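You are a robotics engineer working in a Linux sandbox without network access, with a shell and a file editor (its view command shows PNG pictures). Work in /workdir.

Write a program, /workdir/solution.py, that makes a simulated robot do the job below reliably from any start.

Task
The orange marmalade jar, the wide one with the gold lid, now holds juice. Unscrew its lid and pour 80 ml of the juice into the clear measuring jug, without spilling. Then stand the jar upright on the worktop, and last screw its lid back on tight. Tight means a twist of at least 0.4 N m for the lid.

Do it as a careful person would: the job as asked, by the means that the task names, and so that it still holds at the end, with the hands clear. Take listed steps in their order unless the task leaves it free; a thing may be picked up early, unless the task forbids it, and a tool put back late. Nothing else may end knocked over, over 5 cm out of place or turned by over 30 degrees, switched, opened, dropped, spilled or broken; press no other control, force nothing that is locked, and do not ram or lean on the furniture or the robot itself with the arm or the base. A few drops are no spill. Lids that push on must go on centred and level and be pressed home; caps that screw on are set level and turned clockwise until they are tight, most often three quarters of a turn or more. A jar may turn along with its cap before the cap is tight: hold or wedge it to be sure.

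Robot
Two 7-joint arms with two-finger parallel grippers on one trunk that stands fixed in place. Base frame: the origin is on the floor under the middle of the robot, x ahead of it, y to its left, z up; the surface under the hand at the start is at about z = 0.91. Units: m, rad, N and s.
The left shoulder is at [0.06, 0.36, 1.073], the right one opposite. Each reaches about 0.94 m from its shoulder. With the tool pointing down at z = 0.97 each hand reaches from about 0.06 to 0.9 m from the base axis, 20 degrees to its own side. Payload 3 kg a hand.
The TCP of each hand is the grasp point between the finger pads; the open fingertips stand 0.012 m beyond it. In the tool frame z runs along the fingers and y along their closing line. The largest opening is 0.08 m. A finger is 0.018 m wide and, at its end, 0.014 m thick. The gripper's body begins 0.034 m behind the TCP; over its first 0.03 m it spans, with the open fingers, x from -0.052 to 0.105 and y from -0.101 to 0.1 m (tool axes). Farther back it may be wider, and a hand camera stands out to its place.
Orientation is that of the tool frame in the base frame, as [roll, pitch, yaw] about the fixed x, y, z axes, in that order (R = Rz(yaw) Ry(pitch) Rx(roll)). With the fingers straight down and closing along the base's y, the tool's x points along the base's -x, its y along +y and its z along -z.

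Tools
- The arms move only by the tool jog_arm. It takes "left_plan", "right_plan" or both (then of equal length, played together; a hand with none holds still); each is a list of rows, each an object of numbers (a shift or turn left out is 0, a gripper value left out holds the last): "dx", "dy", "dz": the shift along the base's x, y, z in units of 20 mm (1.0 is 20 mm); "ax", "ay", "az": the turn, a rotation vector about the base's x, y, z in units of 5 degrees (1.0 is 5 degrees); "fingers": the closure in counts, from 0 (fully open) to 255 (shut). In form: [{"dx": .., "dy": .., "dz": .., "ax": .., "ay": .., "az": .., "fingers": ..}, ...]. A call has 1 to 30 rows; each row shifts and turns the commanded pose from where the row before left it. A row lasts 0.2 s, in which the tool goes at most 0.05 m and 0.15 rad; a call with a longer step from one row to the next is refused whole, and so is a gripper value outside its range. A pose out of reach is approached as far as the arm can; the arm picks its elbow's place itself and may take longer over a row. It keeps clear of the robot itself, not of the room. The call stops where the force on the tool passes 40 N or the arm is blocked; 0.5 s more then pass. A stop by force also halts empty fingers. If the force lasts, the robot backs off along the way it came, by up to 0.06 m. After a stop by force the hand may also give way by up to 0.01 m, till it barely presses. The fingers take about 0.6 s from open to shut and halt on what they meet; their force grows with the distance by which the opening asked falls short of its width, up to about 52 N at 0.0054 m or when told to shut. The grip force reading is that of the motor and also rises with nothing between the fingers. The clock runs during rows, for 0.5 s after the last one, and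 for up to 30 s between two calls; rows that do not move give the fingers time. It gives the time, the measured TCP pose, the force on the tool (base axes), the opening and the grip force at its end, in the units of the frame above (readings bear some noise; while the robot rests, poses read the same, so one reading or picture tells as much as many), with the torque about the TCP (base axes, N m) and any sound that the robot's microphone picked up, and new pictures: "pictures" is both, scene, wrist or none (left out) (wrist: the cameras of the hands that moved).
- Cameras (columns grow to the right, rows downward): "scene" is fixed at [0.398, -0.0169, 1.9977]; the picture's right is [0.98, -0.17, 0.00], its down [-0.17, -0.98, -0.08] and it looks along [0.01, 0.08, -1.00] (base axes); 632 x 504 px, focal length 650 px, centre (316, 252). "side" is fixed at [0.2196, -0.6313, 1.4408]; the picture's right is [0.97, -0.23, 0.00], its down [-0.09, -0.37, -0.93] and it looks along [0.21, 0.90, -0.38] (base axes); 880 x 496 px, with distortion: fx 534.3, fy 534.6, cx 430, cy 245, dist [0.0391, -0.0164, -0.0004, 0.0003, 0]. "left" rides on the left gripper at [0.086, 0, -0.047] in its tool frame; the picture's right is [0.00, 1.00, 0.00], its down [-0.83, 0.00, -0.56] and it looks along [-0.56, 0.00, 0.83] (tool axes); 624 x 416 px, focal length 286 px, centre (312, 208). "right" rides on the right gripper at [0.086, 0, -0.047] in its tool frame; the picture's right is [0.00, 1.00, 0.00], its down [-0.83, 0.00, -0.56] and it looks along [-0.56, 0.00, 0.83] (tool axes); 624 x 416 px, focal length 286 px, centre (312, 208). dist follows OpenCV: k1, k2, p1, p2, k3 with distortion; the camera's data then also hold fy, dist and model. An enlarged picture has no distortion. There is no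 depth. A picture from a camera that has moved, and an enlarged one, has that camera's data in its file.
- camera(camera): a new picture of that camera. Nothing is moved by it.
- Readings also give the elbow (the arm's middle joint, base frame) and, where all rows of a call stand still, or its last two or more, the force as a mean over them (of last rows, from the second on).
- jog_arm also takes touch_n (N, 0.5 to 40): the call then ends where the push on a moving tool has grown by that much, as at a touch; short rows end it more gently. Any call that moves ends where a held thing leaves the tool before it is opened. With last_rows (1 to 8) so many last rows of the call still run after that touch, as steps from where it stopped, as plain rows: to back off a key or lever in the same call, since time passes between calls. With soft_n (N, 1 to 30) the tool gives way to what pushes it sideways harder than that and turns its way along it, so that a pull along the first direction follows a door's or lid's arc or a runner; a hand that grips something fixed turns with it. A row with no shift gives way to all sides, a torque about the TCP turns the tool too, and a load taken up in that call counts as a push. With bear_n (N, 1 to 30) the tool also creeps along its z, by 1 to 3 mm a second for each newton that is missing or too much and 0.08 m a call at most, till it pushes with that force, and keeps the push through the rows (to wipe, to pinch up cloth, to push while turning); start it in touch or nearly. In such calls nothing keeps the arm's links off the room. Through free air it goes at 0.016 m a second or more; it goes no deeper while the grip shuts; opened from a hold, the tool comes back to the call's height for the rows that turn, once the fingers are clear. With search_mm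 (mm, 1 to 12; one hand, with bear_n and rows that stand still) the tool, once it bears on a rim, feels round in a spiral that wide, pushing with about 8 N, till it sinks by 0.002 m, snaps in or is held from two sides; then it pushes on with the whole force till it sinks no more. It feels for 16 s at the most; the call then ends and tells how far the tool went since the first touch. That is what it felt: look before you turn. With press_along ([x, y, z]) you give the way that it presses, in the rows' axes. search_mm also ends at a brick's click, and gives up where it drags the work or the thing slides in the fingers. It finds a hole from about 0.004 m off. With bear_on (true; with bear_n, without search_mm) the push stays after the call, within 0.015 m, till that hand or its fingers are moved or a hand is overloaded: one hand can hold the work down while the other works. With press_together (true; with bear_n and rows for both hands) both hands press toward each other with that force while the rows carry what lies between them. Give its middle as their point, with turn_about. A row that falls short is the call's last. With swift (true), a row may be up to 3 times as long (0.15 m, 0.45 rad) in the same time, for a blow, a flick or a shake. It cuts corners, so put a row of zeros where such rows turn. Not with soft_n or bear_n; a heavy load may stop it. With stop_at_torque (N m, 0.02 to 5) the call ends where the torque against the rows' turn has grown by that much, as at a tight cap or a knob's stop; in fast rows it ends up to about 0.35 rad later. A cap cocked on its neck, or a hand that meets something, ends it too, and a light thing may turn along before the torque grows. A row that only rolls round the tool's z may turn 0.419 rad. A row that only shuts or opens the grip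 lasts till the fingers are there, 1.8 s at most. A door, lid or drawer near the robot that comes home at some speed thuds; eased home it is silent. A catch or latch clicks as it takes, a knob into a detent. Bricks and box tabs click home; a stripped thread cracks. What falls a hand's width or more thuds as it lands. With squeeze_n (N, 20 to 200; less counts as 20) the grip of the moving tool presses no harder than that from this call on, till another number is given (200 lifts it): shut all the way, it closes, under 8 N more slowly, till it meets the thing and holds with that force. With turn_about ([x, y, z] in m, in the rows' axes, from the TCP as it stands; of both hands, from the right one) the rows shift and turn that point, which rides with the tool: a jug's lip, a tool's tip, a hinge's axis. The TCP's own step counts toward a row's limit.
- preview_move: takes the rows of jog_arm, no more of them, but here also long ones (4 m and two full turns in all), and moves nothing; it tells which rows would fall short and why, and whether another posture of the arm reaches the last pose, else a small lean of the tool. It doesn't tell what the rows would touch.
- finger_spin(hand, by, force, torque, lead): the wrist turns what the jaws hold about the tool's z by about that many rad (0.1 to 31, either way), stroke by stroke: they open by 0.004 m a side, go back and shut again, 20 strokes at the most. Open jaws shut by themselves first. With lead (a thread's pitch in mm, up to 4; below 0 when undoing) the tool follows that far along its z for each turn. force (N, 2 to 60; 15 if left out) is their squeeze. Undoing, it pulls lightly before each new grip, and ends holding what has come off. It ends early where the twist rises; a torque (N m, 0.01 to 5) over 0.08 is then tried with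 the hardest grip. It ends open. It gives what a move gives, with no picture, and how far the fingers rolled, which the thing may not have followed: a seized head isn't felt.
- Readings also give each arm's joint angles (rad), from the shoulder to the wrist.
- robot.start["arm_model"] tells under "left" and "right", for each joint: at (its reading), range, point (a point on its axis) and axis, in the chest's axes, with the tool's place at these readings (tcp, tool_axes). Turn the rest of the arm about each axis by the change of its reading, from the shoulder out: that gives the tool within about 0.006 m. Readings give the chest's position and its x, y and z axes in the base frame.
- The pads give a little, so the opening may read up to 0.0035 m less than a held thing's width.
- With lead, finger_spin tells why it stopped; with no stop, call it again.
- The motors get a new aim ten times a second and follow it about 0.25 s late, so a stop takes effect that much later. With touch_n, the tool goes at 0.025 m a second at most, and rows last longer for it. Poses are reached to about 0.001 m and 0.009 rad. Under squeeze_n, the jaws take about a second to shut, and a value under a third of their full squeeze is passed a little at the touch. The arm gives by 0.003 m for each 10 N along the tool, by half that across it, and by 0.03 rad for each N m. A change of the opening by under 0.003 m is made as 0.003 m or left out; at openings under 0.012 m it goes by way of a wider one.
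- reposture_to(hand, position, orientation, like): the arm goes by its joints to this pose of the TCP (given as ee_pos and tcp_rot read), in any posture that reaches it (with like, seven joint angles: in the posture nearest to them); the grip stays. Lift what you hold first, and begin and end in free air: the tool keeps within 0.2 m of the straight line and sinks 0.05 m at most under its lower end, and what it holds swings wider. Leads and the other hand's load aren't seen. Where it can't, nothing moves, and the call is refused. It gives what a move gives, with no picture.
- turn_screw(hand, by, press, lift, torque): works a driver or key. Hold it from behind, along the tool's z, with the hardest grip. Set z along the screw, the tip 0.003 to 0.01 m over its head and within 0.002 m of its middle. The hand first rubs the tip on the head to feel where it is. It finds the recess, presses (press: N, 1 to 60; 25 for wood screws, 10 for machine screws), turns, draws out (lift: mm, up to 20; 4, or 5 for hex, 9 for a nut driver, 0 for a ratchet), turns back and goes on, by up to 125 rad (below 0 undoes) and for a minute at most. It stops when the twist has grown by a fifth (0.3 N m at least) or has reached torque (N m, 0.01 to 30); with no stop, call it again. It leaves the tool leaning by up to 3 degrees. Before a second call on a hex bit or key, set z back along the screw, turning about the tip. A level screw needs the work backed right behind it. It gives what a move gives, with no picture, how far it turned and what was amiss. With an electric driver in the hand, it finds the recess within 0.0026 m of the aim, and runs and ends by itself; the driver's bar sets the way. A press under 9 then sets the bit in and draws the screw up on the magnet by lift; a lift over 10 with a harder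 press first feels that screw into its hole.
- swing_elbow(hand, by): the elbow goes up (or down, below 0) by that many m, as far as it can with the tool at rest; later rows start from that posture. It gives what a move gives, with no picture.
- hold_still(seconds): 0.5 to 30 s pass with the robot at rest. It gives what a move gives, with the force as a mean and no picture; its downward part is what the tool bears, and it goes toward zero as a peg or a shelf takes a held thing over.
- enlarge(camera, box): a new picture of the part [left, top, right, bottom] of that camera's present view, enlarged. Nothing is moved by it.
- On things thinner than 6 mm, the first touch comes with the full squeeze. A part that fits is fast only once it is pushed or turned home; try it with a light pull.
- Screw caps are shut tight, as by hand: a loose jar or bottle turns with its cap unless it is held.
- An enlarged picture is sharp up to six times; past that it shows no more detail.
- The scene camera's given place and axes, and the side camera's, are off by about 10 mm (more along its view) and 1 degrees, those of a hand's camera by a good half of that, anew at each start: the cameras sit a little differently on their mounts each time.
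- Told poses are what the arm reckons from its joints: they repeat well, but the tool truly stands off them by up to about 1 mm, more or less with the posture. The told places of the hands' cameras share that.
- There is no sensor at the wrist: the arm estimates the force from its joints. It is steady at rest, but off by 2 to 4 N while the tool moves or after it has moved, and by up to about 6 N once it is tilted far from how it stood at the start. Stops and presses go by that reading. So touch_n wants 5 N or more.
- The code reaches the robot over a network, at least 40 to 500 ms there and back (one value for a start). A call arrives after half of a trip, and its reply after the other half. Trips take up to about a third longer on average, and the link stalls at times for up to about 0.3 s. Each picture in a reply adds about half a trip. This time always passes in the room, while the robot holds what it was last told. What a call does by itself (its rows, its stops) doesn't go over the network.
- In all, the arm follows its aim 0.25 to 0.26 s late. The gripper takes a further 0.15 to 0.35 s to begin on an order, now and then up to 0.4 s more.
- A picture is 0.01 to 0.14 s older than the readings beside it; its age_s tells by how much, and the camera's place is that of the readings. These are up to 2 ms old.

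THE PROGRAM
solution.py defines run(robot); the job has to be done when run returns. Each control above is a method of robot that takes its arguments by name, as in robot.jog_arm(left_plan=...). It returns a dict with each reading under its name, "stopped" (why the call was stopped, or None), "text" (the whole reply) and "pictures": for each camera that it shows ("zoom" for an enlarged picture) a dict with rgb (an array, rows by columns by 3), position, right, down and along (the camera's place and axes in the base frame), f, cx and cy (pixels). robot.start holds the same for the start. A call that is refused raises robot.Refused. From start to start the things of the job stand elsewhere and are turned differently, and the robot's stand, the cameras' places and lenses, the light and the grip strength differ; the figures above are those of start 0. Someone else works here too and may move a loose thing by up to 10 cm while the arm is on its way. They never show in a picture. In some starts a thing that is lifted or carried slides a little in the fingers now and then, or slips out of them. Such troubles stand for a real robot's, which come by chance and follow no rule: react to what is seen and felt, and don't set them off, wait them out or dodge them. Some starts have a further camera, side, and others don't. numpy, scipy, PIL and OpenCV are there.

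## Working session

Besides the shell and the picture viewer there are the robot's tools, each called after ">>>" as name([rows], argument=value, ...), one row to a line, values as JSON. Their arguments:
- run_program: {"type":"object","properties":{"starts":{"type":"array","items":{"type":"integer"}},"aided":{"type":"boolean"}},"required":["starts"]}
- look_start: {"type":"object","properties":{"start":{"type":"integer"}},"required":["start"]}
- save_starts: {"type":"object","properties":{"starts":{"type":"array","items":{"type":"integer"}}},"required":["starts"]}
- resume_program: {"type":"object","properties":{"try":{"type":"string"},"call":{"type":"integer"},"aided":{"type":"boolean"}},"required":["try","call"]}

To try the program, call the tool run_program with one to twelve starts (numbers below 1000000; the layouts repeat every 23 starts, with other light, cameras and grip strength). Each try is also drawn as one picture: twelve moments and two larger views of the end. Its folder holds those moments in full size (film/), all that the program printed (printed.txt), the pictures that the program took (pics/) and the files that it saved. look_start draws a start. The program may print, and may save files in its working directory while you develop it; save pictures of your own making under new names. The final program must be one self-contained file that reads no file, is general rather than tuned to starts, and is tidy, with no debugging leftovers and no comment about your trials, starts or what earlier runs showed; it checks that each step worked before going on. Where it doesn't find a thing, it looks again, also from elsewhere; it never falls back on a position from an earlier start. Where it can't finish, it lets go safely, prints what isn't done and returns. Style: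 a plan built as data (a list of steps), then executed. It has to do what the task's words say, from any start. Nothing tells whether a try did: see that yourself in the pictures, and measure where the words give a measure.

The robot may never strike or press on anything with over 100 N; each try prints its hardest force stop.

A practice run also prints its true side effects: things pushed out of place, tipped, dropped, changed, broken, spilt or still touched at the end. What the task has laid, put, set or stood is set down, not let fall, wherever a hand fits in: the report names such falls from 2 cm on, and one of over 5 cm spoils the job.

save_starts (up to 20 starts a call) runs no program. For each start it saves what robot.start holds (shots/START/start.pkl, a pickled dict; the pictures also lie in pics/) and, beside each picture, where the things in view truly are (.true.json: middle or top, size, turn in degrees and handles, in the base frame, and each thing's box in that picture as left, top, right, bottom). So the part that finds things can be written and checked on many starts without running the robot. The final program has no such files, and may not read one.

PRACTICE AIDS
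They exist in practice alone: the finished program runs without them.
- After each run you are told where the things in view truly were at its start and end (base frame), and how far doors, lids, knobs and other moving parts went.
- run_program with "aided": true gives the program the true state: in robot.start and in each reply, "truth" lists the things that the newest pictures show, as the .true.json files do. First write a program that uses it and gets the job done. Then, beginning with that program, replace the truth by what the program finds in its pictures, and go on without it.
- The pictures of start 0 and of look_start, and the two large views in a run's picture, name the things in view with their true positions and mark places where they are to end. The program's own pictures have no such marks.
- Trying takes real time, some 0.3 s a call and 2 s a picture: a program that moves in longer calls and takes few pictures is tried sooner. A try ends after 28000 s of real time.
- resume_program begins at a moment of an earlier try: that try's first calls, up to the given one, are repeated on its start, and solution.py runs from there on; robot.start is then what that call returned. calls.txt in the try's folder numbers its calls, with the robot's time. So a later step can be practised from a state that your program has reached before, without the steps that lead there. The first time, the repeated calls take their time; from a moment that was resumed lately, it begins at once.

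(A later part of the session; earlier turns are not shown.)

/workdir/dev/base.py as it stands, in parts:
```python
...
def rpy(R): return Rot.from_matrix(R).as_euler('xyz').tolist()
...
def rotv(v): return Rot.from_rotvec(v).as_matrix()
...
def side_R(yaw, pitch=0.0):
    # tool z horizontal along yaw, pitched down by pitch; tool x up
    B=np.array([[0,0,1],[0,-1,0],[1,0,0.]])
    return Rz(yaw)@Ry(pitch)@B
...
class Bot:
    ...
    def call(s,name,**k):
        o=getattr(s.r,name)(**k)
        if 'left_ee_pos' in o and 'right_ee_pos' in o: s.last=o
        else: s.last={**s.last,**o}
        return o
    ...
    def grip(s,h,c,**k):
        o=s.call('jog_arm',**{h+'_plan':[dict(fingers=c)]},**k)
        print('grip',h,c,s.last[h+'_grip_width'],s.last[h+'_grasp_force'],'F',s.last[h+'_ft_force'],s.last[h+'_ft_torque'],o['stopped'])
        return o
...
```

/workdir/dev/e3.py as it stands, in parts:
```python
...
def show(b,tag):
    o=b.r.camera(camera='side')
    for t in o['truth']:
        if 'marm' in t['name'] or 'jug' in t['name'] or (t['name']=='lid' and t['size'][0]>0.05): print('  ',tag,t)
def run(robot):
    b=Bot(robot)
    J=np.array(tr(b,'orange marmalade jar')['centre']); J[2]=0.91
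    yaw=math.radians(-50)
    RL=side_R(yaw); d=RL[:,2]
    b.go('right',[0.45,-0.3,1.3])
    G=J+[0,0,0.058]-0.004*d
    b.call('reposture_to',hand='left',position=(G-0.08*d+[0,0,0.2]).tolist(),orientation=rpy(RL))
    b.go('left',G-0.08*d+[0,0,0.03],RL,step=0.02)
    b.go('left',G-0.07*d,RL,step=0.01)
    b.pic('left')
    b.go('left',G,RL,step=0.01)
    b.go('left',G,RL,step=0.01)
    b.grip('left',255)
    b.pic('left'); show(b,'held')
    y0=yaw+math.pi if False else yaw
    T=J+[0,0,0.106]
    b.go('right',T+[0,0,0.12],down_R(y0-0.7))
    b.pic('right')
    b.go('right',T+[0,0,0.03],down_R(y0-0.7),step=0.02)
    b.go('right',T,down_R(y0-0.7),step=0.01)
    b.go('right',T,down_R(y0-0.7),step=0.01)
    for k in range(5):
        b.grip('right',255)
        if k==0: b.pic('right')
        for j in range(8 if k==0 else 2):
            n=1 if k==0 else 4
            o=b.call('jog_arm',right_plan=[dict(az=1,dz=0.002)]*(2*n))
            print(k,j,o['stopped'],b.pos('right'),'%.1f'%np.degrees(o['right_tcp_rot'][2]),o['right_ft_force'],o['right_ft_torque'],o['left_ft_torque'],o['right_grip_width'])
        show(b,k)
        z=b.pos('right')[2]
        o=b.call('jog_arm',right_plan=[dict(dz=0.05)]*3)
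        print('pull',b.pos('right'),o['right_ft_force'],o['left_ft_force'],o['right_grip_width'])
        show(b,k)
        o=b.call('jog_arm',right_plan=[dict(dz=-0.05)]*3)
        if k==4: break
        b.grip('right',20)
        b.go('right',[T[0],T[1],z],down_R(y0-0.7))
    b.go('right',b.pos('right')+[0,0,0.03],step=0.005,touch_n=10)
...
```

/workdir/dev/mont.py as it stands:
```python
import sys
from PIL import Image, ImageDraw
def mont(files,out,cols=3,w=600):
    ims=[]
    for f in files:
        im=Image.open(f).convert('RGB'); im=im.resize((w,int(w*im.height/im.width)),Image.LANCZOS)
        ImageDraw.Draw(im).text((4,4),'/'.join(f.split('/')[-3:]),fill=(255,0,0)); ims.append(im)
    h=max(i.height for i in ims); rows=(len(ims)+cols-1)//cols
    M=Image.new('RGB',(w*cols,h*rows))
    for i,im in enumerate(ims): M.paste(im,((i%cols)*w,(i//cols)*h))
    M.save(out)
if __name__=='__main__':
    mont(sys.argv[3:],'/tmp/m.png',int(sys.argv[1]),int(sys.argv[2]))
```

>>> run_program(starts=[0], aided=true)

```text
start 0: the program ran to its end; ended at 90 s after 69 calls; force stops 0; side effects: jam jar/cap is still touched; picture: runs/005_start0/film.png
truly, at the start (base frame, m): orange marmalade jar middle [0.412, -0.117, 0.961], turned -28.0 degrees; measuring jug middle [0.439, 0.301, 0.982], turned 135.0 degrees; main worktop top [0.74, 0.236, 0.91], turned 90.0 degrees; lid middle [0.412, -0.117, 1.009], turned -28.0 degrees; blender plug middle [0.63, 0.297, 0.978], turned 0.0 degrees; lid middle [0.615, -0.098, 1.004], turned 110.0 degrees
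truly, at the end (base frame, m): orange marmalade jar middle [0.41, -0.118, 0.992], turned 13.0 degrees; measuring jug middle [0.439, 0.301, 0.982], turned 135.0 degrees; main worktop top [0.74, 0.236, 0.91], turned 90.0 degrees; lid middle [0.41, -0.117, 1.04], turned 13.0 degrees; lid middle [0.615, -0.098, 1.004], turned 110.0 degrees; spice jar middle [0.615, -0.098, 0.96], turned 110.0 degrees; salt shaker middle [0.7, -0.168, 0.954], turned 90.0 degrees; blender rotor middle [0.693, 0.004, 0.942], turned to 0.0 degrees (shut 0.0, open 360.0); front right burner knob middle [0.617, -0.465, 0.926], turned to 230.0 degrees (shut 0.0, open 245.0)
truly, parts that move: front right burner knob turns from 0 (shut) to 245 (open) degrees: 230 at the start, 230 to 230 on the way, 230 at the end; blender rotor turns from 0 (shut) to 360 (open) degrees: 0 at the start, 0 to 0 on the way, 0 at the end
   3 {'name': 'measuring jug', 'centre': [0.439, 0.301, 0.982], 'size': [0.173, 0.12, 0.145], 'yaw': 135.0, 'tilt': 0, 'foot_top_z': [0.91, 1.055], 'handles': [[0.382, 0.358, 0.99]]}
   3 {'name': 'lid', 'centre': [0.411, -0.116, 1.012], 'size': [0.061, 0.061, 0.014], 'yaw': -68.0, 'tilt': 0, 'foot_top_z': [1.005, 1.019]}
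grip right 20 0.0741 0.1 F [0.2, -1.5, -0.3] [0.24, 0.21, 0.01] None
go right [ 0.412  -0.117   1.0162] err 0.0002 0.007 stop None q [ 0.052 -0.339  0.545  2.534  0.215  0.908  2.016] F [0.4, -0.1, -0.9] [0.09, 0.27, 0.05]
grip right 255 0.0595 51.7 F [-0.1, -0.2, -0.7] [0.06, 0.19, 0.08] None
4 0 None [ 0.4116 -0.1171  1.0164] 130.0 [1.2, -0.9, -0.2] [0.06, -0.05, 0.1] [0.1, -0.3, 0.39] 0.0595
4 1 None [ 0.4116 -0.1167  1.0164] 169.7 [-0.8, -0.3, 1.3] [-0.08, -0.09, -0.02] [0.15, -0.3, 0.21] 0.0595
   4 {'name': 'orange marmalade jar', 'centre': [0.411, -0.117, 0.962], 'size': [0.072, 0.072, 0.103], 'yaw': 12.0, 'tilt': 1, 'foot_top_z': [0.91, 1.014]}
   4 {'name': 'measuring jug', 'centre': [0.439, 0.301, 0.982], 'size': [0.173, 0.12, 0.145], 'yaw': 135.0, 'tilt': 0, 'foot_top_z': [0.91, 1.055], 'handles': [[0.382, 0.358, 0.99]]}
   4 {'name': 'lid', 'centre': [0.411, -0.116, 1.01], 'size': [0.061, 0.061, 0.014], 'yaw': 12.0, 'tilt': 1, 'foot_top_z': [1.002, 1.018]}
pull [ 0.4119 -0.1166  1.0176] [-1.7, 1.1, -3.4] [-3.0, -2.0, 0.4] 0.0595
   4 {'name': 'orange marmalade jar', 'centre': [0.411, -0.117, 0.964], 'size': [0.072, 0.072, 0.103], 'yaw': 12.0, 'tilt': 1, 'foot_top_z': [0.911, 1.016]}
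   4 {'name': 'measuring jug', 'centre': [0.439, 0.301, 0.982], 'size': [0.173, 0.12, 0.145], 'yaw': 135.0, 'tilt': 0, 'foot_top_z': [0.91, 1.055], 'handles': [[0.382, 0.358, 0.99]]}
   4 {'name': 'lid', 'centre': [0.411, -0.116, 1.012], 'size': [0.061, 0.061, 0.014], 'yaw': 12.0, 'tilt': 1, 'foot_top_z': [1.004, 1.019]}
go right [ 0.4119 -0.1167  1.0463] err 0.0010 0.000 stop None q [ 0.26  -0.354  0.33   2.494  0.14   0.986  0.674] F [0.2, 0.7, -4.0] [-0.05, -0.03, -0.13]
   end {'name': 'orange marmalade jar', 'centre': [0.41, -0.118, 0.992], 'size': [0.072, 0.072, 0.103], 'yaw': 13.0, 'tilt': 2, 'foot_top_z': [0.939, 1.045]}
   end {'name': 'measuring jug', 'centre': [0.439, 0.301, 0.982], 'size': [0.173, 0.12, 0.145], 'yaw': 135.0, 'tilt': 0, 'foot_top_z': [0.91, 1.055], 'handles': [[0.382, 0.358, 0.99]]}
   end {'name': 'lid', 'centre': [0.41, -0.117, 1.04], 'size': [0.061, 0.061, 0.014], 'yaw': 13.0, 'tilt': 2, 'foot_top_z': [1.031, 1.048]}
```

```bash
cd /workdir/runs/005_start0; grep -v "measuring jug" printed.txt | head -42 | cut -c1-190; ls pics | grep png | tr '\n' ' '; python3 /workdir/dev/mont.py 3 560 $(ls pics/*left.png pics/*right.png | grep -v 000_)
```

```text
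go right [ 0.45 -0.3   1.3 ] err 0.0012 0.004 stop None q [ 0.255 -0.469 -0.077  1.957 -0.03   1.655  0.183] F [-0.5, -1.0, -1.2] [0.13, 0.12, 0.05]
go left [ 0.358  -0.0527  0.998 ] err 0.1470 0.001 stop None q [ 2.128 -1.073 -1.196  2.7   -2.862  0.869 -1.176] F [-2.2, -4.4, -0.2] [0.11, -0.38, 0.37]
go left [ 0.3644 -0.0603  0.968 ] err 0.1749 0.007 stop None q [ 2.112 -1.037 -1.182  2.697 -2.855  0.855 -1.136] F [-2.3, -2.7, 0.5] [0.12, -0.31, 0.22]
go left [ 0.4094 -0.1139  0.968 ] err 0.1900 0.012 stop None q [ 2.107 -1.009 -1.173  2.693 -2.85   0.848 -1.117] F [-2.3, -2.1, 0.0] [0.13, -0.3, 0.29]
go left [ 0.4094 -0.1139  0.968 ] err 0.1875 0.012 stop None q [ 2.107 -0.99  -1.173  2.691 -2.859  0.85  -1.094] F [-1.3, -1.8, 0.7] [0.17, -0.19, 0.14]
grip left 255 0.0 36.4 F [-1.4, -1.9, 0.7] [0.18, -0.18, 0.15] None
   held {'name': 'orange marmalade jar', 'centre': [0.412, -0.117, 0.961], 'size': [0.072, 0.072, 0.103], 'yaw': -28.0, 'tilt': 0, 'foot_top_z': [0.91, 1.013]}
   held {'name': 'lid', 'centre': [0.412, -0.117, 1.009], 'size': [0.061, 0.061, 0.014], 'yaw': -28.0, 'tilt': 0, 'foot_top_z': [1.002, 1.016]}
go right [ 0.412 -0.117  1.136] err 0.0003 0.006 stop None q [ 0.061 -0.459  0.469  2.316  0.213  1.253  1.991] F [-0.1, -1.8, 0.7] [0.22, -0.1, -0.03]
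go right [ 0.412 -0.117  1.046] err 0.0005 0.007 stop None q [ 0.061 -0.384  0.52   2.492  0.227  0.993  1.993] F [0.3, -1.3, 1.5] [0.14, 0.04, -0.01]
go right [ 0.412 -0.117  1.016] err 0.0006 0.007 stop None q [ 0.052 -0.335  0.545  2.531  0.213  0.911  2.018] F [0.2, -1.5, 0.6] [0.17, 0.03, 0.0]
go right [ 0.412 -0.117  1.016] err 0.0004 0.006 stop None q [ 0.058 -0.34   0.539  2.536  0.22   0.908  2.004] F [0.5, -2.0, 0.5] [0.28, 0.13, -0.01]
grip right 255 0.0601 51.9 F [0.8, -2.1, 0.5] [0.22, 0.24, -0.07] None
0 0 None [ 0.4117 -0.1168  1.0163] 99.9 [-0.8, -0.8, 0.1] [0.05, 0.05, -0.09] [0.24, -0.3, 0.27] 0.0601
0 1 None [ 0.4115 -0.1166  1.0163] 109.9 [-0.3, -1.2, 1.4] [0.13, 0.27, 0.16] [0.25, -0.3, 0.27] 0.0601
0 2 None [ 0.4113 -0.1165  1.0163] 120.0 [-1.1, -0.8, 1.3] [0.11, -0.13, 0.04] [0.24, -0.3, 0.27] 0.0601
0 3 None [ 0.4117 -0.1168  1.0163] 130.0 [-0.6, 0.0, 1.4] [0.15, 0.03, 0.09] [0.24, -0.31, 0.29] 0.0601
0 4 None [ 0.4122 -0.1174  1.0163] 139.9 [1.0, -0.4, 0.5] [0.09, 0.09, -0.05] [0.24, -0.31, 0.29] 0.0601
0 5 None [ 0.4122 -0.1174  1.0163] 149.8 [-0.3, 0.0, -0.6] [-0.06, -0.03, 0.06] [0.24, -0.31, 0.28] 0.0601
0 6 None [ 0.4118 -0.1172  1.0163] 159.9 [-0.5, -2.2, -0.2] [-0.01, 0.08, 0.15] [0.24, -0.31, 0.29] 0.0601
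0 7 None [ 0.4118 -0.117   1.0163] 170.0 [0.6, -1.9, 1.0] [0.2, 0.3, 0.07] [0.24, -0.31, 0.29] 0.0601
   0 {'name': 'orange marmalade jar', 'centre': [0.412, -0.117, 0.961], 'size': [0.072, 0.072, 0.103], 'yaw': 51.0, 'tilt': 0, 'foot_top_z': [0.91, 1.013]}
   0 {'name': 'lid', 'centre': [0.412, -0.117, 1.009], 'size': [0.061, 0.061, 0.014], 'yaw': 51.0, 'tilt': 0, 'foot_top_z': [1.002, 1.017]}
pull [ 0.4114 -0.1171  1.0178] [0.2, -2.0, -2.1] [-2.2, -2.1, -0.5] 0.0601
   0 {'name': 'orange marmalade jar', 'centre': [0.412, -0.117, 0.963], 'size': [0.072, 0.072, 0.103], 'yaw': 51.0, 'tilt': 0, 'foot_top_z': [0.911, 1.014]}
   0 {'name': 'lid', 'centre': [0.412, -0.117, 1.011], 'size': [0.061, 0.061, 0.014], 'yaw': 51.0, 'tilt': 0, 'foot_top_z': [1.004, 1.018]}
grip right 20 0.0741 0.0 F [0.0, -1.7, 1.5] [0.04, 0.14, 0.02] None
go right [ 0.412  -0.117   1.0163] err 0.0004 0.004 stop None q [ 0.054 -0.335  0.541  2.531  0.216  0.915  2.011] F [-0.5, -1.3, 0.7] [0.1, 0.01, 0.08]
grip right 255 0.0603 51.9 F [-0.5, -1.2, 0.5] [0.13, 0.01, 0.06] None
1 0 None [ 0.4117 -0.1163  1.0161] 129.8 [0.5, -1.0, 1.1] [0.09, 0.0, 0.06] [0.23, -0.3, 0.29] 0.0603
1 1 None [ 0.4115 -0.1165  1.0161] 169.9 [0.0, -0.4, 0.2] [0.06, 0.0, 0.03] [0.22, -0.31, 0.29] 0.0603
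   1 {'name': 'orange marmalade jar', 'centre': [0.412, -0.116, 0.961], 'size': [0.072, 0.072, 0.103], 'yaw': 131.0, 'tilt': 0, 'foot_top_z': [0.91, 1.013]}
   1 {'name': 'lid', 'centre': [0.412, -0.116, 1.009], 'size': [0.061, 0.061, 0.014], 'yaw': 131.0, 'tilt': 0, 'foot_top_z': [1.002, 1.017]}
pull [ 0.4122 -0.1171  1.0181] [-0.1, -1.2, -3.0] [-2.2, -2.1, -0.5] 0.0603
   1 {'name': 'orange marmalade jar', 'centre': [0.413, -0.117, 0.964], 'size': [0.072, 0.072, 0.103], 'yaw': 131.0, 'tilt': 0, 'foot_top_z': [0.912, 1.015]}
   1 {'name': 'lid', 'centre': [0.413, -0.117, 1.012], 'size': [0.061, 0.061, 0.014], 'yaw': 131.0, 'tilt': 0, 'foot_top_z': [1.005, 1.019]}
grip right 20 0.0741 0.0 F [-0.3, -1.3, 0.4] [0.13, 0.07, 0.12] None
go right [ 0.412  -0.117   1.0161] err 0.0004 0.007 stop None q [ 0.054 -0.339  0.545  2.534  0.216  0.908  2.016] F [0.3, -0.9, -0.9] [0.23, 0.02, 0.17]
grip right 255 0.0601 52.3 F [0.5, -1.1, -0.7] [0.22, 0.02, 0.03] None
2 0 None [ 0.4112 -0.1163  1.0161] 130.0 [0.4, -0.1, -0.3] [-0.1, 0.17, 0.06] [0.2, -0.29, 0.5] 0.0601
2 1 None [ 0.4115 -0.1167  1.0162] 169.8 [0.2, -1.1, 0.3] [0.07, -0.02, 0.09] [0.12, -0.31, 0.43] 0.0601
   2 {'name': 'orange marmalade jar', 'centre': [0.412, -0.116, 0.962], 'size': [0.072, 0.072, 0.103], 'yaw': -149.0, 'tilt': 0, 'foot_top_z': [0.91, 1.013]}
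000_left.png 000_right.png 000_scene.png 000_side.png 006_left.png 011_left.png 012_side.png 014_right.png 020_right.png 031_side.png 033_side.png 042_side.png 045_side.png 054_side.png 056_side.png 065_side.png 067_side.png 076_side.png 078_side.png 081_left.png 083_right.png 084_side.png 
```

View /tmp/m.png

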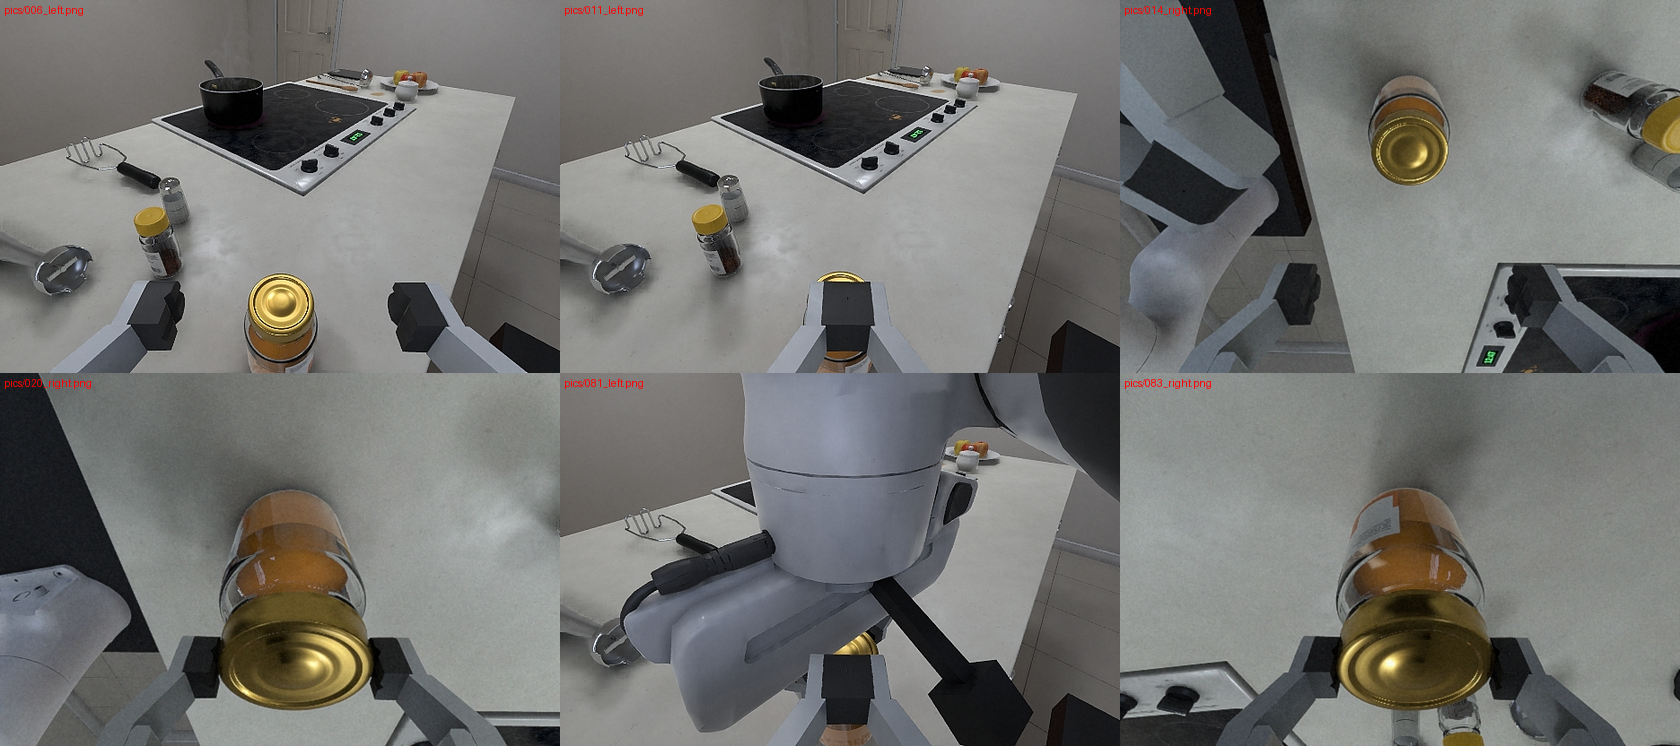

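```bash
cd /workdir/dev; cat > kin.py <<'E'
class Chain:
    """An arm's kinematics, from the model that the robot gives."""

    def __init__(self, start, hand):
        m = start['arm_model'][hand]
        axes, origin = np.array(start['chest axes']).T, np.array(start['chest position'])
        self.at = np.array(m['at'])
        self.lo, self.hi = np.array(m['range']).T
        self.point = np.array(m['point']) @ axes.T + origin
        self.axis = np.array(m['axis']) @ axes.T
        self.axis /= np.linalg.norm(self.axis, axis=1)[:, None]
        self.tcp = axes @ m['tcp'] + origin
        self.tool = Rot.from_matrix(axes @ np.array(m['tool_axes']).T).as_matrix()
        self.cross = np.array([np.cross(np.eye(3), a) for a in self.axis])

    def forward(self, q):
        """Tool places, tool axes, joint points and joint axes for the postures q (n x 7)."""
        n = len(q)
        R, t = np.tile(np.eye(3), (n, 1, 1)), np.zeros((n, 3))
        points, axes = np.empty((n, 7, 3)), np.empty((n, 7, 3))
        for j, K in enumerate(self.cross):
            points[:, j], axes[:, j] = R @ self.point[j] + t, R @ self.axis[j]
            a = (q[:, j] - self.at[j])[:, None, None]
            R = R @ (np.eye(3) + np.sin(a) * K + (1 - np.cos(a)) * (K @ K))
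            t = points[:, j] - R @ self.point[j]
        return R @ self.tcp + t, R @ self.tool, points, axes

    def solve(self, q, p, R, rounds=40):
        """The postures nearest to q that put the tool at p, R; and which of them do."""
        q = np.array(q, float)
        for _ in range(rounds):
            tp, tR, points, axes = self.forward(q)
            miss = np.hstack([p - tp, 0.3 * Rot.from_matrix(R @ tR.transpose(0, 2, 1)).as_rotvec()])
            size = np.linalg.norm(miss, axis=1)
            if size.max() < 3e-4:
                break
            J = np.concatenate([np.cross(axes, tp[:, None] - points), 0.3 * axes], 2)
            miss *= np.minimum(1, 0.1 / (size + 1e-9))[:, None]
            pull = np.linalg.solve(J.transpose(0, 2, 1) @ J + 2e-4 * np.eye(6), miss[..., None])
            q = np.clip(q + (J @ pull)[..., 0], self.lo, self.hi)
        return q, size < 2e-3

    def margin(self, q):
        return np.minimum(q - self.lo, self.hi - q).min(axis=-1)
E
cat > map.py <<'E'
exec(open('base.py').read()); exec(open('kin.py').read())
import time
st=pickle.load(open('../shots/0/start.pkl','rb'))
C=Chain(st,'right'); L=Chain(st,'left')
print(L.forward(np.array([[0.712, -0.41, -0.066, 2.522, 2.288, 0.723, 0.681]]))[:3])
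rng=np.random.default_rng(0)
np.set_printoptions(precision=2,suppress=True,linewidth=150)
t=time.time()
for x,y in [(0.28,-0.2),(0.28,0.03),(0.29,0.24),(0.4,-0.15),(0.4,0.0),(0.42,0.16),(0.5,-0.12),(0.51,0.06),(0.66,-0.11)]:
    print('xy',x,y,'radial %.0f'%np.degrees(math.atan2(y+0.36,x-0.06)))
    for yaw in range(-30,151,20):
        q0=rng.uniform(C.lo,C.hi,(120,7)); q0[:,0]=rng.uniform(-1.5,2.2,120); q0[:,2]=rng.uniform(-1.5,1.5,120); q0[:,1]=rng.uniform(-.5,1.5,120)
        q,ok=C.solve(q0,np.array([x,y,0.968]),side_R(math.radians(yaw)),50)
        _,_,P,A=C.forward(q)
        ok&=(P[:,4,2]>0.99)&(P[:,3,2]>1.1)
        if ok.any():
            m=np.where(ok,C.margin(q),-1); i=m.argmax()
            print('   ',yaw,'m %.2f'%m[i],q[i],'wrist',P[i,4],'elb',P[i,3])
print(time.time()-t)
E
python3 map.py
```

```text
(array([[ 4.49951287e-01, -2.01868440e-04,  1.19952077e+00]]), array([[[ 2.22998101e-03, -9.22137878e-01,  3.86854962e-01],
        [-3.72376018e-04, -3.86856662e-01, -9.22139786e-01],
        [ 9.99997444e-01,  1.91229870e-03, -1.20606504e-03]]]), array([[[ 0.0601    ,  0.36      ,  1.073     ],
        [ 0.0601    ,  0.36      ,  1.073     ],
        [-0.03525311,  0.44227026,  1.36284232],
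        [ 0.02548244,  0.3971269 ,  1.39558129],
        [ 0.31892035,  0.16919764,  1.2681884 ],
        [ 0.31892035,  0.16919764,  1.2681884 ],
        [ 0.41126584,  0.0920121 ,  1.19966138]]]))
xy 0.28 -0.2 radial 36
    -30 m 0.16 [-0.26  1.24  1.55  2.88 -1.55  2.82 -0.04] wrist [ 0.1  -0.1   1.06] elb [ 0.37 -0.36  1.17]
    110 m 0.24 [ 1.47  0.76 -1.55  2.8   1.3   2.39  0.04] wrist [ 0.35 -0.4   1.06] elb [ 0.16 -0.15  1.3 ]
    130 m 0.47 [ 1.41  0.87 -1.41  2.56  1.07  2.48 -0.15] wrist [ 0.42 -0.35  1.06] elb [ 0.18 -0.13  1.27]
    150 m 0.64 [-1.77 -0.75  1.88  2.4   0.83  2.38 -0.19] wrist [ 0.47 -0.29  1.05] elb [ 0.18 -0.15  1.29]
xy 0.28 0.03 radial 61
    -30 m 0.84 [ 0.56  0.69  1.04  2.2  -1.43  2.27 -0.36] wrist [0.09 0.11 1.05] elb [ 0.22 -0.17  1.29]
    -10 m 0.57 [ 0.66  0.37  0.9   2.47 -1.57  1.89 -0.42] wrist [0.07 0.03 1.05] elb [ 0.15 -0.21  1.35]
    10 m 0.36 [-0.32 -0.37  1.83  2.68 -1.65  1.17 -0.31] wrist [ 0.08 -0.03  1.05] elb [-0.04 -0.24  1.36]
    30 m 0.29 [-0.12 -0.96  1.63  2.75 -2.07  0.6   0.24] wrist [ 0.09 -0.06  1.05] elb [-0.19 -0.25  1.25]
    50 m 0.23 [-0.08 -1.37  1.8   2.79 -2.63  0.65  1.13] wrist [ 0.09 -0.08  1.01] elb [-0.25 -0.26  1.12]
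    70 m 0.19 [-0.9   1.03  1.45  2.85  2.62  0.85 -0.79] wrist [ 0.27 -0.19  1.03] elb [ 0.3  -0.52  1.23]
    90 m 0.34 [-0.92  1.26  1.47  2.7   2.16  0.37 -0.51] wrist [ 0.32 -0.18  1.04] elb [ 0.31 -0.55  1.16]
    110 m 0.35 [-0.7   0.34  1.31  2.69  1.69  1.19  0.3 ] wrist [ 0.33 -0.17  1.05] elb [ 0.21 -0.38  1.36]
    130 m 0.55 [ 1.39  0.33 -0.83  2.48  1.57  1.84  0.42] wrist [ 0.39 -0.15  1.05] elb [ 0.15 -0.22  1.35]
    150 m 0.82 [ 1.53  0.66 -1.01  2.22  1.43  2.23  0.37] wrist [ 0.44 -0.1   1.05] elb [ 0.14 -0.14  1.3 ]
xy 0.29 0.24 radial 69
    -30 m 0.83 [ 1.57  0.89 -0.04  1.36 -1.22  1.93 -0.83] wrist [0.08 0.29 1.03] elb [ 0.06 -0.06  1.21]
    -10 m 1.05 [ 1.5   0.68  0.05  1.74 -1.48  1.69 -0.72] wrist [0.08 0.22 1.03] elb [ 0.07 -0.1   1.27]
    10 m 1.03 [ 1.7   0.53 -0.22  2.01 -1.7   1.35 -0.59] wrist [0.09 0.16 1.04] elb [ 0.05 -0.13  1.31]
    30 m 0.80 [ 1.95  0.47 -0.56  2.17 -2.06  1.06 -0.35] wrist [0.13 0.11 1.05] elb [ 0.02 -0.15  1.32]
    50 m 0.37 [ 2.46  0.82 -1.17  2.21 -2.5   0.73  0.32] wrist [0.14 0.1  1.05] elb [-0.09 -0.14  1.26]
    90 m 0.43 [-0.11  0.95  1.24  2.18  2.43  0.64 -0.38] wrist [0.32 0.03 1.05] elb [ 0.34 -0.31  1.24]
    110 m 0.90 [-0.03  0.83  1.12  2.13  1.81  0.7   0.24] wrist [0.34 0.04 1.05] elb [ 0.32 -0.29  1.26]
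    130 m 1.05 [0.43 0.6  0.53 1.99 1.55 1.23 0.6 ] wrist [0.39 0.05 1.04] elb [ 0.26 -0.22  1.29]
    150 m 1.03 [0.84 0.7  0.03 1.71 1.42 1.68 0.73] wrist [0.44 0.09 1.03] elb [ 0.24 -0.16  1.26]
xy 0.4 -0.15 radial 32
    -30 m 0.34 [ 0.13  0.15  0.97  2.7  -1.57  1.7  -0.36] wrist [ 0.21 -0.07  1.05] elb [ 0.14 -0.28  1.38]
    -10 m 0.17 [-0.41 -0.56  1.51  2.87 -1.73  0.96 -0.17] wrist [ 0.19 -0.13  1.05] elb [-0.06 -0.22  1.34]
    10 m 0.13 [ 2.73  1.41 -1.4   2.84 -2.4   0.34  0.91] wrist [ 0.18 -0.12  1.02] elb [-0.2  -0.16  1.11]
    50 m 0.11 [ 1.53 -1.04 -1.62  2.93  2.35  0.66 -0.6 ] wrist [ 0.3  -0.34  1.04] elb [ 0.13 -0.64  1.23]
    70 m 0.18 [-1.61  1.27  1.54  2.85  1.66  0.3  -0.03] wrist [ 0.33 -0.35  1.06] elb [ 0.13 -0.67  1.16]
    90 m 0.30 [ 0.16  0.06 -0.15  2.73  1.58  1.58  0.35] wrist [ 0.37 -0.36  1.05] elb [ 0.16 -0.36  1.38]
    110 m 0.55 [ 1.32  0.82 -1.34  2.49  1.61  2.4   0.31] wrist [ 0.45 -0.35  1.05] elb [ 0.2  -0.15  1.28]
    130 m 0.80 [ 1.05  0.66 -1.05  2.23  1.23  2.29  0.23] wrist [ 0.52 -0.32  1.05] elb [ 0.23 -0.2   1.3 ]
    150 m 1.00 [ 0.4   0.5  -0.27  2.04  0.83  2.11  0.35] wrist [ 0.56 -0.28  1.05] elb [ 0.27 -0.29  1.31]
xy 0.4 0.0 radial 47
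    -30 m 0.77 [ 0.55  0.48  0.74  2.26 -1.56  1.94 -0.48] wrist [0.2  0.07 1.05] elb [ 0.2  -0.21  1.33]
    -10 m 0.55 [ 2.22  0.4  -1.01  2.49 -1.57  1.2  -0.4 ] wrist [0.19 0.   1.05] elb [ 0.02 -0.19  1.35]
    10 m 0.40 [-0.67 -0.45  1.82  2.63 -2.01  1.01 -0.13] wrist [ 0.2  -0.05  1.06] elb [-0.01 -0.2   1.35]
    30 m 0.35 [-0.53 -1.    1.72  2.67 -2.51  0.73  0.63] wrist [ 0.19 -0.06  1.04] elb [-0.13 -0.15  1.23]
    50 m 0.10 [-0.99  1.23  1.36  2.73  2.76  0.91 -1.06] wrist [ 0.33 -0.21  1.01] elb [ 0.29 -0.57  1.16]
    70 m 0.42 [-0.99  1.07  1.43  2.62  2.35  0.58 -0.54] wrist [ 0.37 -0.21  1.04] elb [ 0.28 -0.55  1.21]
    90 m 0.47 [ 2.18 -0.91 -1.72  2.57  1.68  0.62  0.15] wrist [ 0.39 -0.21  1.06] elb [ 0.27 -0.52  1.26]
    110 m 0.61 [0.22 0.27 0.17 2.42 1.58 1.52 0.45] wrist [ 0.43 -0.21  1.05] elb [ 0.22 -0.31  1.36]
    130 m 0.87 [ 1.23  0.64 -0.93  2.17  1.57  2.14  0.47] wrist [ 0.5  -0.18  1.05] elb [ 0.2  -0.17  1.3 ]
    150 m 1.12 [0.31 0.57 0.11 1.92 1.01 1.9  0.58] wrist [ 0.56 -0.15  1.04] elb [ 0.29 -0.28  1.29]
xy 0.42 0.16 radial 55
    -30 m 1.01 [ 1.29  0.72  0.02  1.67 -1.39  1.76 -0.73] wrist [0.21 0.21 1.03] elb [ 0.13 -0.1   1.26]
    -10 m 1.07 [ 1.59  0.57 -0.34  1.97 -1.54  1.37 -0.62] wrist [0.21 0.15 1.04] elb [ 0.08 -0.12  1.3 ]
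    10 m 0.88 [ 1.98  0.58 -0.82  2.15 -1.83  0.98 -0.38] wrist [0.22 0.09 1.05] elb [ 0.03 -0.13  1.31]
    30 m 0.56 [-0.84 -0.92  1.9   2.2  -2.3   0.63  0.25] wrist [0.23 0.08 1.05] elb [-0.06 -0.11  1.24]
    50 m 0.04 [ 2.35  1.1  -1.29  2.29 -2.82  0.83  0.86] wrist [0.24 0.04 1.03] elb [-0.09 -0.1   1.2 ]
    70 m 0.25 [-0.37  0.93  1.24  2.25  2.61  0.73 -0.53] wrist [ 0.39 -0.05  1.04] elb [ 0.34 -0.39  1.24]
    90 m 0.85 [-0.32  0.82  1.17  2.18  2.01  0.68  0.07] wrist [ 0.41 -0.05  1.06] elb [ 0.32 -0.37  1.26]
    110 m 0.95 [-0.09  0.67  0.85  2.08  1.57  1.01  0.51] wrist [ 0.45 -0.05  1.04] elb [ 0.3  -0.32  1.29]
    130 m 1.11 [0.62 0.62 0.01 1.84 1.51 1.61 0.68] wrist [ 0.51 -0.03  1.04] elb [ 0.26 -0.21  1.28]
    150 m 0.91 [ 0.66  0.81 -0.06  1.5   1.3   1.9   0.77] wrist [0.57 0.   1.03] elb [ 0.29 -0.19  1.23]
xy 0.5 -0.12 radial 29
    -30 m 0.58 [ 1.64  0.33 -0.75  2.46 -1.59  1.32 -0.43] wrist [ 0.3  -0.05  1.05] elb [ 0.1  -0.2   1.35]
    -10 m 0.48 [-0.86 -1.1   1.68  2.55 -1.81  0.45  0.05] wrist [ 0.3  -0.08  1.06] elb [-0.06 -0.09  1.21]
    10 m 0.39 [ 2.27  0.98 -1.42  2.64 -2.47  0.71  0.58] wrist [ 0.29 -0.11  1.04] elb [-0.05 -0.1   1.24]
    30 m 0.08 [-1.29  1.32  1.34  2.72  2.78  0.93 -1.16] wrist [ 0.36 -0.29  1.  ] elb [ 0.22 -0.64  1.13]
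    50 m 0.37 [ 1.91 -0.67 -1.72  2.67  2.4   0.87 -0.27] wrist [ 0.38 -0.29  1.05] elb [ 0.21 -0.53  1.31]
    70 m 0.48 [-1.27  1.01  1.44  2.55  1.72  0.53  0.07] wrist [ 0.42 -0.31  1.06] elb [ 0.22 -0.6   1.23]
    90 m 0.61 [-0.32  0.28  0.41  2.43  1.59  1.44  0.45] wrist [ 0.46 -0.33  1.05] elb [ 0.22 -0.38  1.36]
    110 m 0.86 [ 0.87  0.6  -0.87  2.18  1.57  2.08  0.49] wrist [ 0.53 -0.33  1.05] elb [ 0.25 -0.23  1.3 ]
    130 m 1.13 [ 0.27  0.58 -0.2   1.91  1.13  2.    0.53] wrist [ 0.6  -0.31  1.04] elb [ 0.3  -0.31  1.29]
    150 m 1.00 [0.07 0.73 0.11 1.63 0.82 2.11 0.6 ] wrist [ 0.65 -0.27  1.04] elb [ 0.33 -0.33  1.25]
xy 0.51 0.06 radial 43
    -30 m 1.11 [ 1.04  0.57  0.07  1.93 -1.55  1.63 -0.65] wrist [0.3  0.12 1.04] elb [ 0.18 -0.15  1.29]
    -10 m 0.89 [ 1.97  0.73 -1.02  2.15 -1.54  0.9  -0.47] wrist [0.3  0.06 1.05] elb [ 0.03 -0.11  1.28]
    10 m 0.78 [-0.99 -0.94  1.87  2.23 -2.04  0.58  0.06] wrist [0.31 0.03 1.06] elb [-0.02 -0.09  1.24]
    30 m 0.19 [-1.13 -0.66  2.    2.35 -2.67  0.89  0.33] wrist [ 0.32 -0.02  1.05] elb [ 0.03 -0.13  1.3 ]
    50 m 0.08 [-0.71  1.2   1.33  2.33  2.78  0.78 -0.94] wrist [ 0.43 -0.14  1.02] elb [ 0.34 -0.5   1.17]
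    70 m 0.61 [-0.64  0.93  1.27  2.25  2.25  0.62 -0.23] wrist [ 0.46 -0.14  1.05] elb [ 0.32 -0.46  1.24]
    90 m 0.85 [-0.6   0.87  1.19  2.19  1.6   0.7   0.35] wrist [ 0.48 -0.15  1.05] elb [ 0.32 -0.44  1.25]
    110 m 1.03 [0.29 0.52 0.14 2.01 1.58 1.48 0.61] wrist [ 0.53 -0.15  1.04] elb [ 0.28 -0.28  1.31]
    130 m 1.04 [ 0.42  0.69 -0.04  1.71  1.36  1.79  0.71] wrist [ 0.6  -0.14  1.03] elb [ 0.3  -0.25  1.26]
    150 m 0.82 [0.39 0.91 0.04 1.33 1.12 2.04 0.8 ] wrist [ 0.66 -0.1   1.03] elb [ 0.34 -0.24  1.2 ]
xy 0.66 -0.11 radial 23
    -30 m 1.00 [ 1.4   0.68 -0.83  2.04 -1.61  0.99 -0.5 ] wrist [ 0.46 -0.04  1.05] elb [ 0.16 -0.13  1.28]
    -10 m 0.77 [ 1.56  0.74 -1.06  2.14 -2.1   0.75 -0.09] wrist [ 0.45 -0.08  1.06] elb [ 0.13 -0.12  1.28]
    10 m 0.19 [ 1.7   0.98 -1.24  2.2  -2.67  0.73  0.6 ] wrist [ 0.45 -0.1   1.04] elb [ 0.1  -0.08  1.23]
    30 m 0.08 [-0.98  1.22  1.31  2.21  2.79  0.73 -0.93] wrist [ 0.52 -0.27  1.02] elb [ 0.3  -0.57  1.16]
    50 m 0.65 [-0.94  1.06  1.29  2.11  2.22  0.5  -0.28] wrist [ 0.55 -0.28  1.05] elb [ 0.29 -0.54  1.21]
    70 m 0.96 [-0.74  0.75  0.99  2.08  1.67  0.84  0.41] wrist [ 0.56 -0.29  1.05] elb [ 0.29 -0.48  1.27]
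    90 m 1.13 [ 0.11  0.6  -0.03  1.88  1.64  1.54  0.66] wrist [ 0.61 -0.32  1.04] elb [ 0.3  -0.34  1.29]
    110 m 0.95 [0.02 0.78 0.05 1.56 1.34 1.76 0.78] wrist [ 0.67 -0.33  1.03] elb [ 0.34 -0.35  1.24]
    130 m 0.69 [0.06 1.04 0.02 1.1  1.18 2.08 0.9 ] wrist [ 0.74 -0.31  1.02] elb [ 0.37 -0.34  1.16]
2.2236711978912354
```

```bash
cd /workdir/dev; cat > t_ik.py <<'E'
exec(open('base.py').read()); exec(open('kin.py').read())
st=pickle.load(open('../shots/0/start.pkl','rb'))
C=Chain(st,'right')
np.set_printoptions(precision=3,suppress=True,linewidth=150)
def follow(C,q0,q1):
    p,R,_,_=C.forward(np.array([q0,q1]))
    w=Rot.from_matrix(R[1]@R[0].T).as_rotvec(); q=np.array([q0])
    for s in np.linspace(0,1,30)[1:]:
        q,ok=C.solve(q,p[0]+s*(p[1]-p[0]),rotv(w*s)@R[0])
    print(np.array(q0),'\n ->',np.array(q1),'\n me',q[0])
follow(C,st['right_joint angles'],[0.255,-0.469,-0.077,1.957,-0.03,1.655,0.183])
follow(C,[0.255,-0.469,-0.077,1.957,-0.03,1.655,0.183],[0.061,-0.459,0.469,2.316,0.213,1.253,1.991])
follow(C,[0.061,-0.459,0.469,2.316,0.213,1.253,1.991],[0.052,-0.335,0.545,2.531,0.213,0.911,2.018])
follow(C,[0.649,0.297,0.133,0.967,-0.047,1.883,-0.424],[0.696,0.295,0.068,0.967,-0.023,1.88,0.349])
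E
python3 t_ik.py
python3 - <<'E'
s=open('/workdir/dev/e3.py').read()
s=s.replace("yaw=math.radians(-50)","yaw=math.radians(10)")
s=s.replace("b.call('reposture_to',hand='left',position=(G-0.08*d+[0,0,0.2]).tolist(),orientation=rpy(RL))",
"""L=Chain(robot.start,'left')
    q,ok=L.solve([[1.0,0.4,0.0,2.2,1.55,1.6,0.5]],G-0.08*d+[0,0,0.2],RL); print(q,ok)
    b.call('reposture_to',hand='left',position=(G-0.08*d+[0,0,0.2]).tolist(),orientation=rpy(RL),like=q[0].tolist()); print(b.q('left'))""")
s=s.replace("    b.grip('left',255)\n","    b.grip('left',255)\n    assert b.last['left_grip_width']>0.06\n")
s=s.replace("y0=yaw+math.pi if False else yaw","y0=yaw")
s=s.replace("if 'marm' in t['name'] or 'jug' in t['name'] or (t['name']=='lid' and t['size'][0]>0.05): print('  ',tag,t)","if 'marm' in t['name'] or (t['name']=='lid' and t['size'][0]>0.05): print('  ',tag,{k:v for k,v in t.items() if k!='size'})")
s=s.replace("range(5)","range(6)").replace("k==4","k==5").replace("        show(b,k)\n        z=","        z=")
s=s.replace("        if k==5: break","        if k==5 or lid_off: break").replace("        show(b,k)\n        o=b.call('jog_arm',right_plan=[dict(dz=-0.05)]*3)","        show(b,k); lid_off=False\n        o=b.call('jog_arm',right_plan=[dict(dz=-0.05)]*3)")
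open('/workdir/dev/e3.py','w').write(s)
E
cat base.py kin.py e3.py > ../solution.py
```

```text
[ 0.361 -0.168  0.115  1.438  0.023  1.871  0.48 ] 
 -> [ 0.255 -0.469 -0.077  1.957 -0.03   1.655  0.183] 
 me [ 0.265 -0.469 -0.084  1.957 -0.033  1.655  0.186]
[ 0.255 -0.469 -0.077  1.957 -0.03   1.655  0.183] 
 -> [ 0.061 -0.459  0.469  2.316  0.213  1.253  1.991] 
 me [ 0.072 -0.457  0.46   2.317  0.208  1.252  1.995]
[ 0.061 -0.459  0.469  2.316  0.213  1.253  1.991] 
 -> [ 0.052 -0.335  0.545  2.531  0.213  0.911  2.018] 
 me [ 0.055 -0.335  0.542  2.531  0.212  0.911  2.019]
[ 0.649  0.297  0.133  0.967 -0.047  1.883 -0.424] 
 -> [ 0.696  0.295  0.068  0.967 -0.023  1.88   0.349] 
 me [ 0.701  0.295  0.061  0.967 -0.021  1.88   0.348]
```

>>> run_program(starts=[0], aided=true)

```text
start 0: the program crashed; ended at 2 s after 2 calls; force stops 0; side effects: none; picture: runs/006_start0/film.png
truly, at the start (base frame, m): orange marmalade jar middle [0.412, -0.117, 0.961], turned -28.0 degrees; measuring jug middle [0.439, 0.301, 0.982], turned 135.0 degrees; main worktop top [0.74, 0.236, 0.91], turned 90.0 degrees; lid middle [0.412, -0.117, 1.009], turned -28.0 degrees; blender plug middle [0.63, 0.297, 0.978], turned 0.0 degrees; lid middle [0.615, -0.098, 1.004], turned 110.0 degrees
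truly, at the end (base frame, m): orange marmalade jar middle [0.412, -0.117, 0.961], turned -28.0 degrees; measuring jug middle [0.439, 0.301, 0.982], turned 135.0 degrees; main worktop top [0.74, 0.236, 0.91], turned 90.0 degrees; lid middle [0.412, -0.117, 1.009], turned -28.0 degrees; lid middle [0.615, -0.098, 1.004], turned 110.0 degrees; blender plug middle [0.63, 0.297, 0.978], turned 0.0 degrees; spice jar middle [0.615, -0.098, 0.96], turned 110.0 degrees; front right burner knob middle [0.617, -0.465, 0.926], turned to 230.0 degrees (shut 0.0, open 245.0)
truly, parts that move: front right burner knob turns from 0 (shut) to 245 (open) degrees: 230 at the start, 230 to 230 on the way, 230 at the end
go right [ 0.45 -0.3   1.3 ] err 0.0007 0.002 stop None q [ 0.255 -0.469 -0.075  1.955 -0.03   1.655  0.185] F [-0.7, -1.0, -1.2] [0.09, 0.05, 0.08]
[[ 2.08675738 -1.13148895 -0.36657461  3.03687     2.86234     1.85492221
  -0.94408659]] [False]
Traceback (most recent call last):
  File "solution.py", line 111, in run
    b.call('reposture_to',hand='left',position=(G-0.08*d+[0,0,0.2]).tolist(),orientation=rpy(RL),like=q[0].tolist()); print(b.q('left'))
    ~~~~~~^^^^^^^^^^^^^^^^^^^^^^^^^^^^^^^^^^^^^^^^^^^^^^^^^^^^^^^^^^^^^^^^^^^^^^^^^^^^^^^^^^^^^^^^^^^^^^^^^^^^^^^^^^
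  File "solution.py", line 25, in call
    o=getattr(s.r,name)(**k)
Refused: it found no way there; nothing moved
```

```bash
cd /workdir/dev; sed -i 's/\[\[1.0,0.4,0.0,2.2,1.55,1.6,0.5\]\]/[[1.3,0.4,0.0,2.0,-1.55,1.4,-0.6]]/' e3.py; cat base.py kin.py e3.py > ../solution.py
```

```text
(no output)
```

>>> run_program(starts=[0], aided=true)

```text
start 0: the program ran to its end; ended at 102 s after 72 calls; force stops 0; side effects: jam jar is still touched; jam jar/cap is still touched; picture: runs/007_start0/film.png
truly, at the start (base frame, m): orange marmalade jar middle [0.412, -0.117, 0.961], turned -28.0 degrees; measuring jug middle [0.439, 0.301, 0.982], turned 135.0 degrees; main worktop top [0.74, 0.236, 0.91], turned 90.0 degrees; lid middle [0.412, -0.117, 1.009], turned -28.0 degrees; blender plug middle [0.63, 0.297, 0.978], turned 0.0 degrees; lid middle [0.615, -0.098, 1.004], turned 110.0 degrees
truly, at the end (base frame, m): orange marmalade jar middle [0.412, -0.117, 0.962], turned -28.0 degrees; measuring jug middle [0.439, 0.301, 0.982], turned 135.0 degrees; main worktop top [0.74, 0.236, 0.91], turned 90.0 degrees; lid middle [0.412, -0.117, 1.042], turned 91.0 degrees; lid middle [0.615, -0.098, 1.004], turned 110.0 degrees; spice jar middle [0.615, -0.098, 0.96], turned 110.0 degrees; salt shaker middle [0.7, -0.168, 0.954], turned 90.0 degrees; blender rotor middle [0.693, 0.004, 0.942], turned to 0.0 degrees (shut 0.0, open 360.0)
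truly, parts that move: front right burner knob turns from 0 (shut) to 245 (open) degrees: 230 at the start, 230 to 230 on the way, 230 at the end; blender rotor turns from 0 (shut) to 360 (open) degrees: 0 at the start, 0 to 0 on the way, 0 at the end
.4] [0.08, 0.1, 0.03] [-0.14, -0.05, 0.14] 0.0601
3 1 None [ 0.4125 -0.1169  1.0195] -130.1 [-0.3, -2.6, 0.0] [0.14, -0.02, 0.11] [-0.15, -0.05, 0.11] 0.0601
pull [ 0.4122 -0.1166  1.022 ] [-0.3, -1.9, -0.3] [-1.2, -2.1, -0.4] 0.0601
   3 {'name': 'orange marmalade jar', 'centre': [0.412, -0.117, 0.962], 'yaw': -28.0, 'tilt': 0, 'foot_top_z': [0.91, 1.013]}
   3 {'name': 'lid', 'centre': [0.412, -0.116, 1.015], 'yaw': -69.0, 'tilt': 0, 'foot_top_z': [1.008, 1.022]}
grip right 20 0.0741 0.0 F [-0.5, -1.4, -0.3] [0.24, -0.02, -0.03] None
go right [ 0.412  -0.117   1.0195] err 0.0005 0.007 stop None q [ 0.264 -0.311  0.335  2.531  0.127  0.909  1.037] F [-0.2, 0.0, 0.1] [0.11, 0.06, 0.01]
grip right 255 0.0603 51.9 F [-0.2, 0.1, 0.2] [0.1, 0.05, -0.01] None
4 0 None [ 0.4122 -0.1169  1.0197] -170.3 [1.6, -0.6, 0.1] [-0.06, 0.12, 0.02] [-0.28, -0.09, 0.15] 0.0603
4 1 None [ 0.4122 -0.1169  1.0197] -130.3 [0.5, -1.5, -0.4] [0.14, 0.11, -0.1] [-0.25, -0.06, 0.15] 0.0603
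pull [ 0.412  -0.117   1.0222] [1.1, -0.8, -0.7] [-2.2, -2.5, 0.5] 0.0603
   4 {'name': 'orange marmalade jar', 'centre': [0.412, -0.117, 0.962], 'yaw': -28.0, 'tilt': 0, 'foot_top_z': [0.91, 1.013]}
   4 {'name': 'lid', 'centre': [0.412, -0.117, 1.016], 'yaw': 11.0, 'tilt': 1, 'foot_top_z': [1.008, 1.023]}
grip right 20 0.0741 0.0 F [1.3, -0.4, -0.7] [0.18, 0.21, 0.1] None
go right [ 0.412  -0.117   1.0197] err 0.0010 0.004 stop None q [ 0.257 -0.312  0.344  2.527  0.127  0.916  1.03 ] F [-0.6, -0.3, 0.2] [0.0, -0.05, -0.03]
grip right 255 0.0601 52.0 F [-0.7, -0.3, 0.3] [0.0, -0.06, -0.05] None
5 0 None [ 0.4122 -0.1169  1.0208] -169.8 [0.6, 0.7, -0.8] [0.12, 0.18, -0.06] [-0.23, -0.07, 0.16] 0.0601
5 1 None [ 0.4123 -0.117   1.0209] -129.9 [-0.6, 0.0, -1.7] [0.11, -0.02, -0.07] [-0.24, -0.07, 0.16] 0.0601
pull [ 0.4124 -0.117   1.0233] [-1.3, -1.0, -2.1] [-2.0, -2.5, 0.1] 0.0601
   5 {'name': 'orange marmalade jar', 'centre': [0.412, -0.117, 0.962], 'yaw': -28.0, 'tilt': 0, 'foot_top_z': [0.91, 1.013]}
   5 {'name': 'lid', 'centre': [0.412, -0.117, 1.015], 'yaw': 91.0, 'tilt': 0, 'foot_top_z': [1.008, 1.023]}
go right [ 0.4122 -0.117   1.0507] err 0.0007 0.000 stop None q [ 0.443 -0.344  0.155  2.489  0.063  0.991 -0.318] F [-1.1, 0.1, -0.5] [0.05, 0.0, 0.02]
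   end {'name': 'orange marmalade jar', 'centre': [0.412, -0.117, 0.962], 'yaw': -28.0, 'tilt': 0, 'foot_top_z': [0.91, 1.013]}
   end {'name': 'lid', 'centre': [0.412, -0.117, 1.042], 'yaw': 91.0, 'tilt': 0, 'foot_top_z': [1.035, 1.05]}
```

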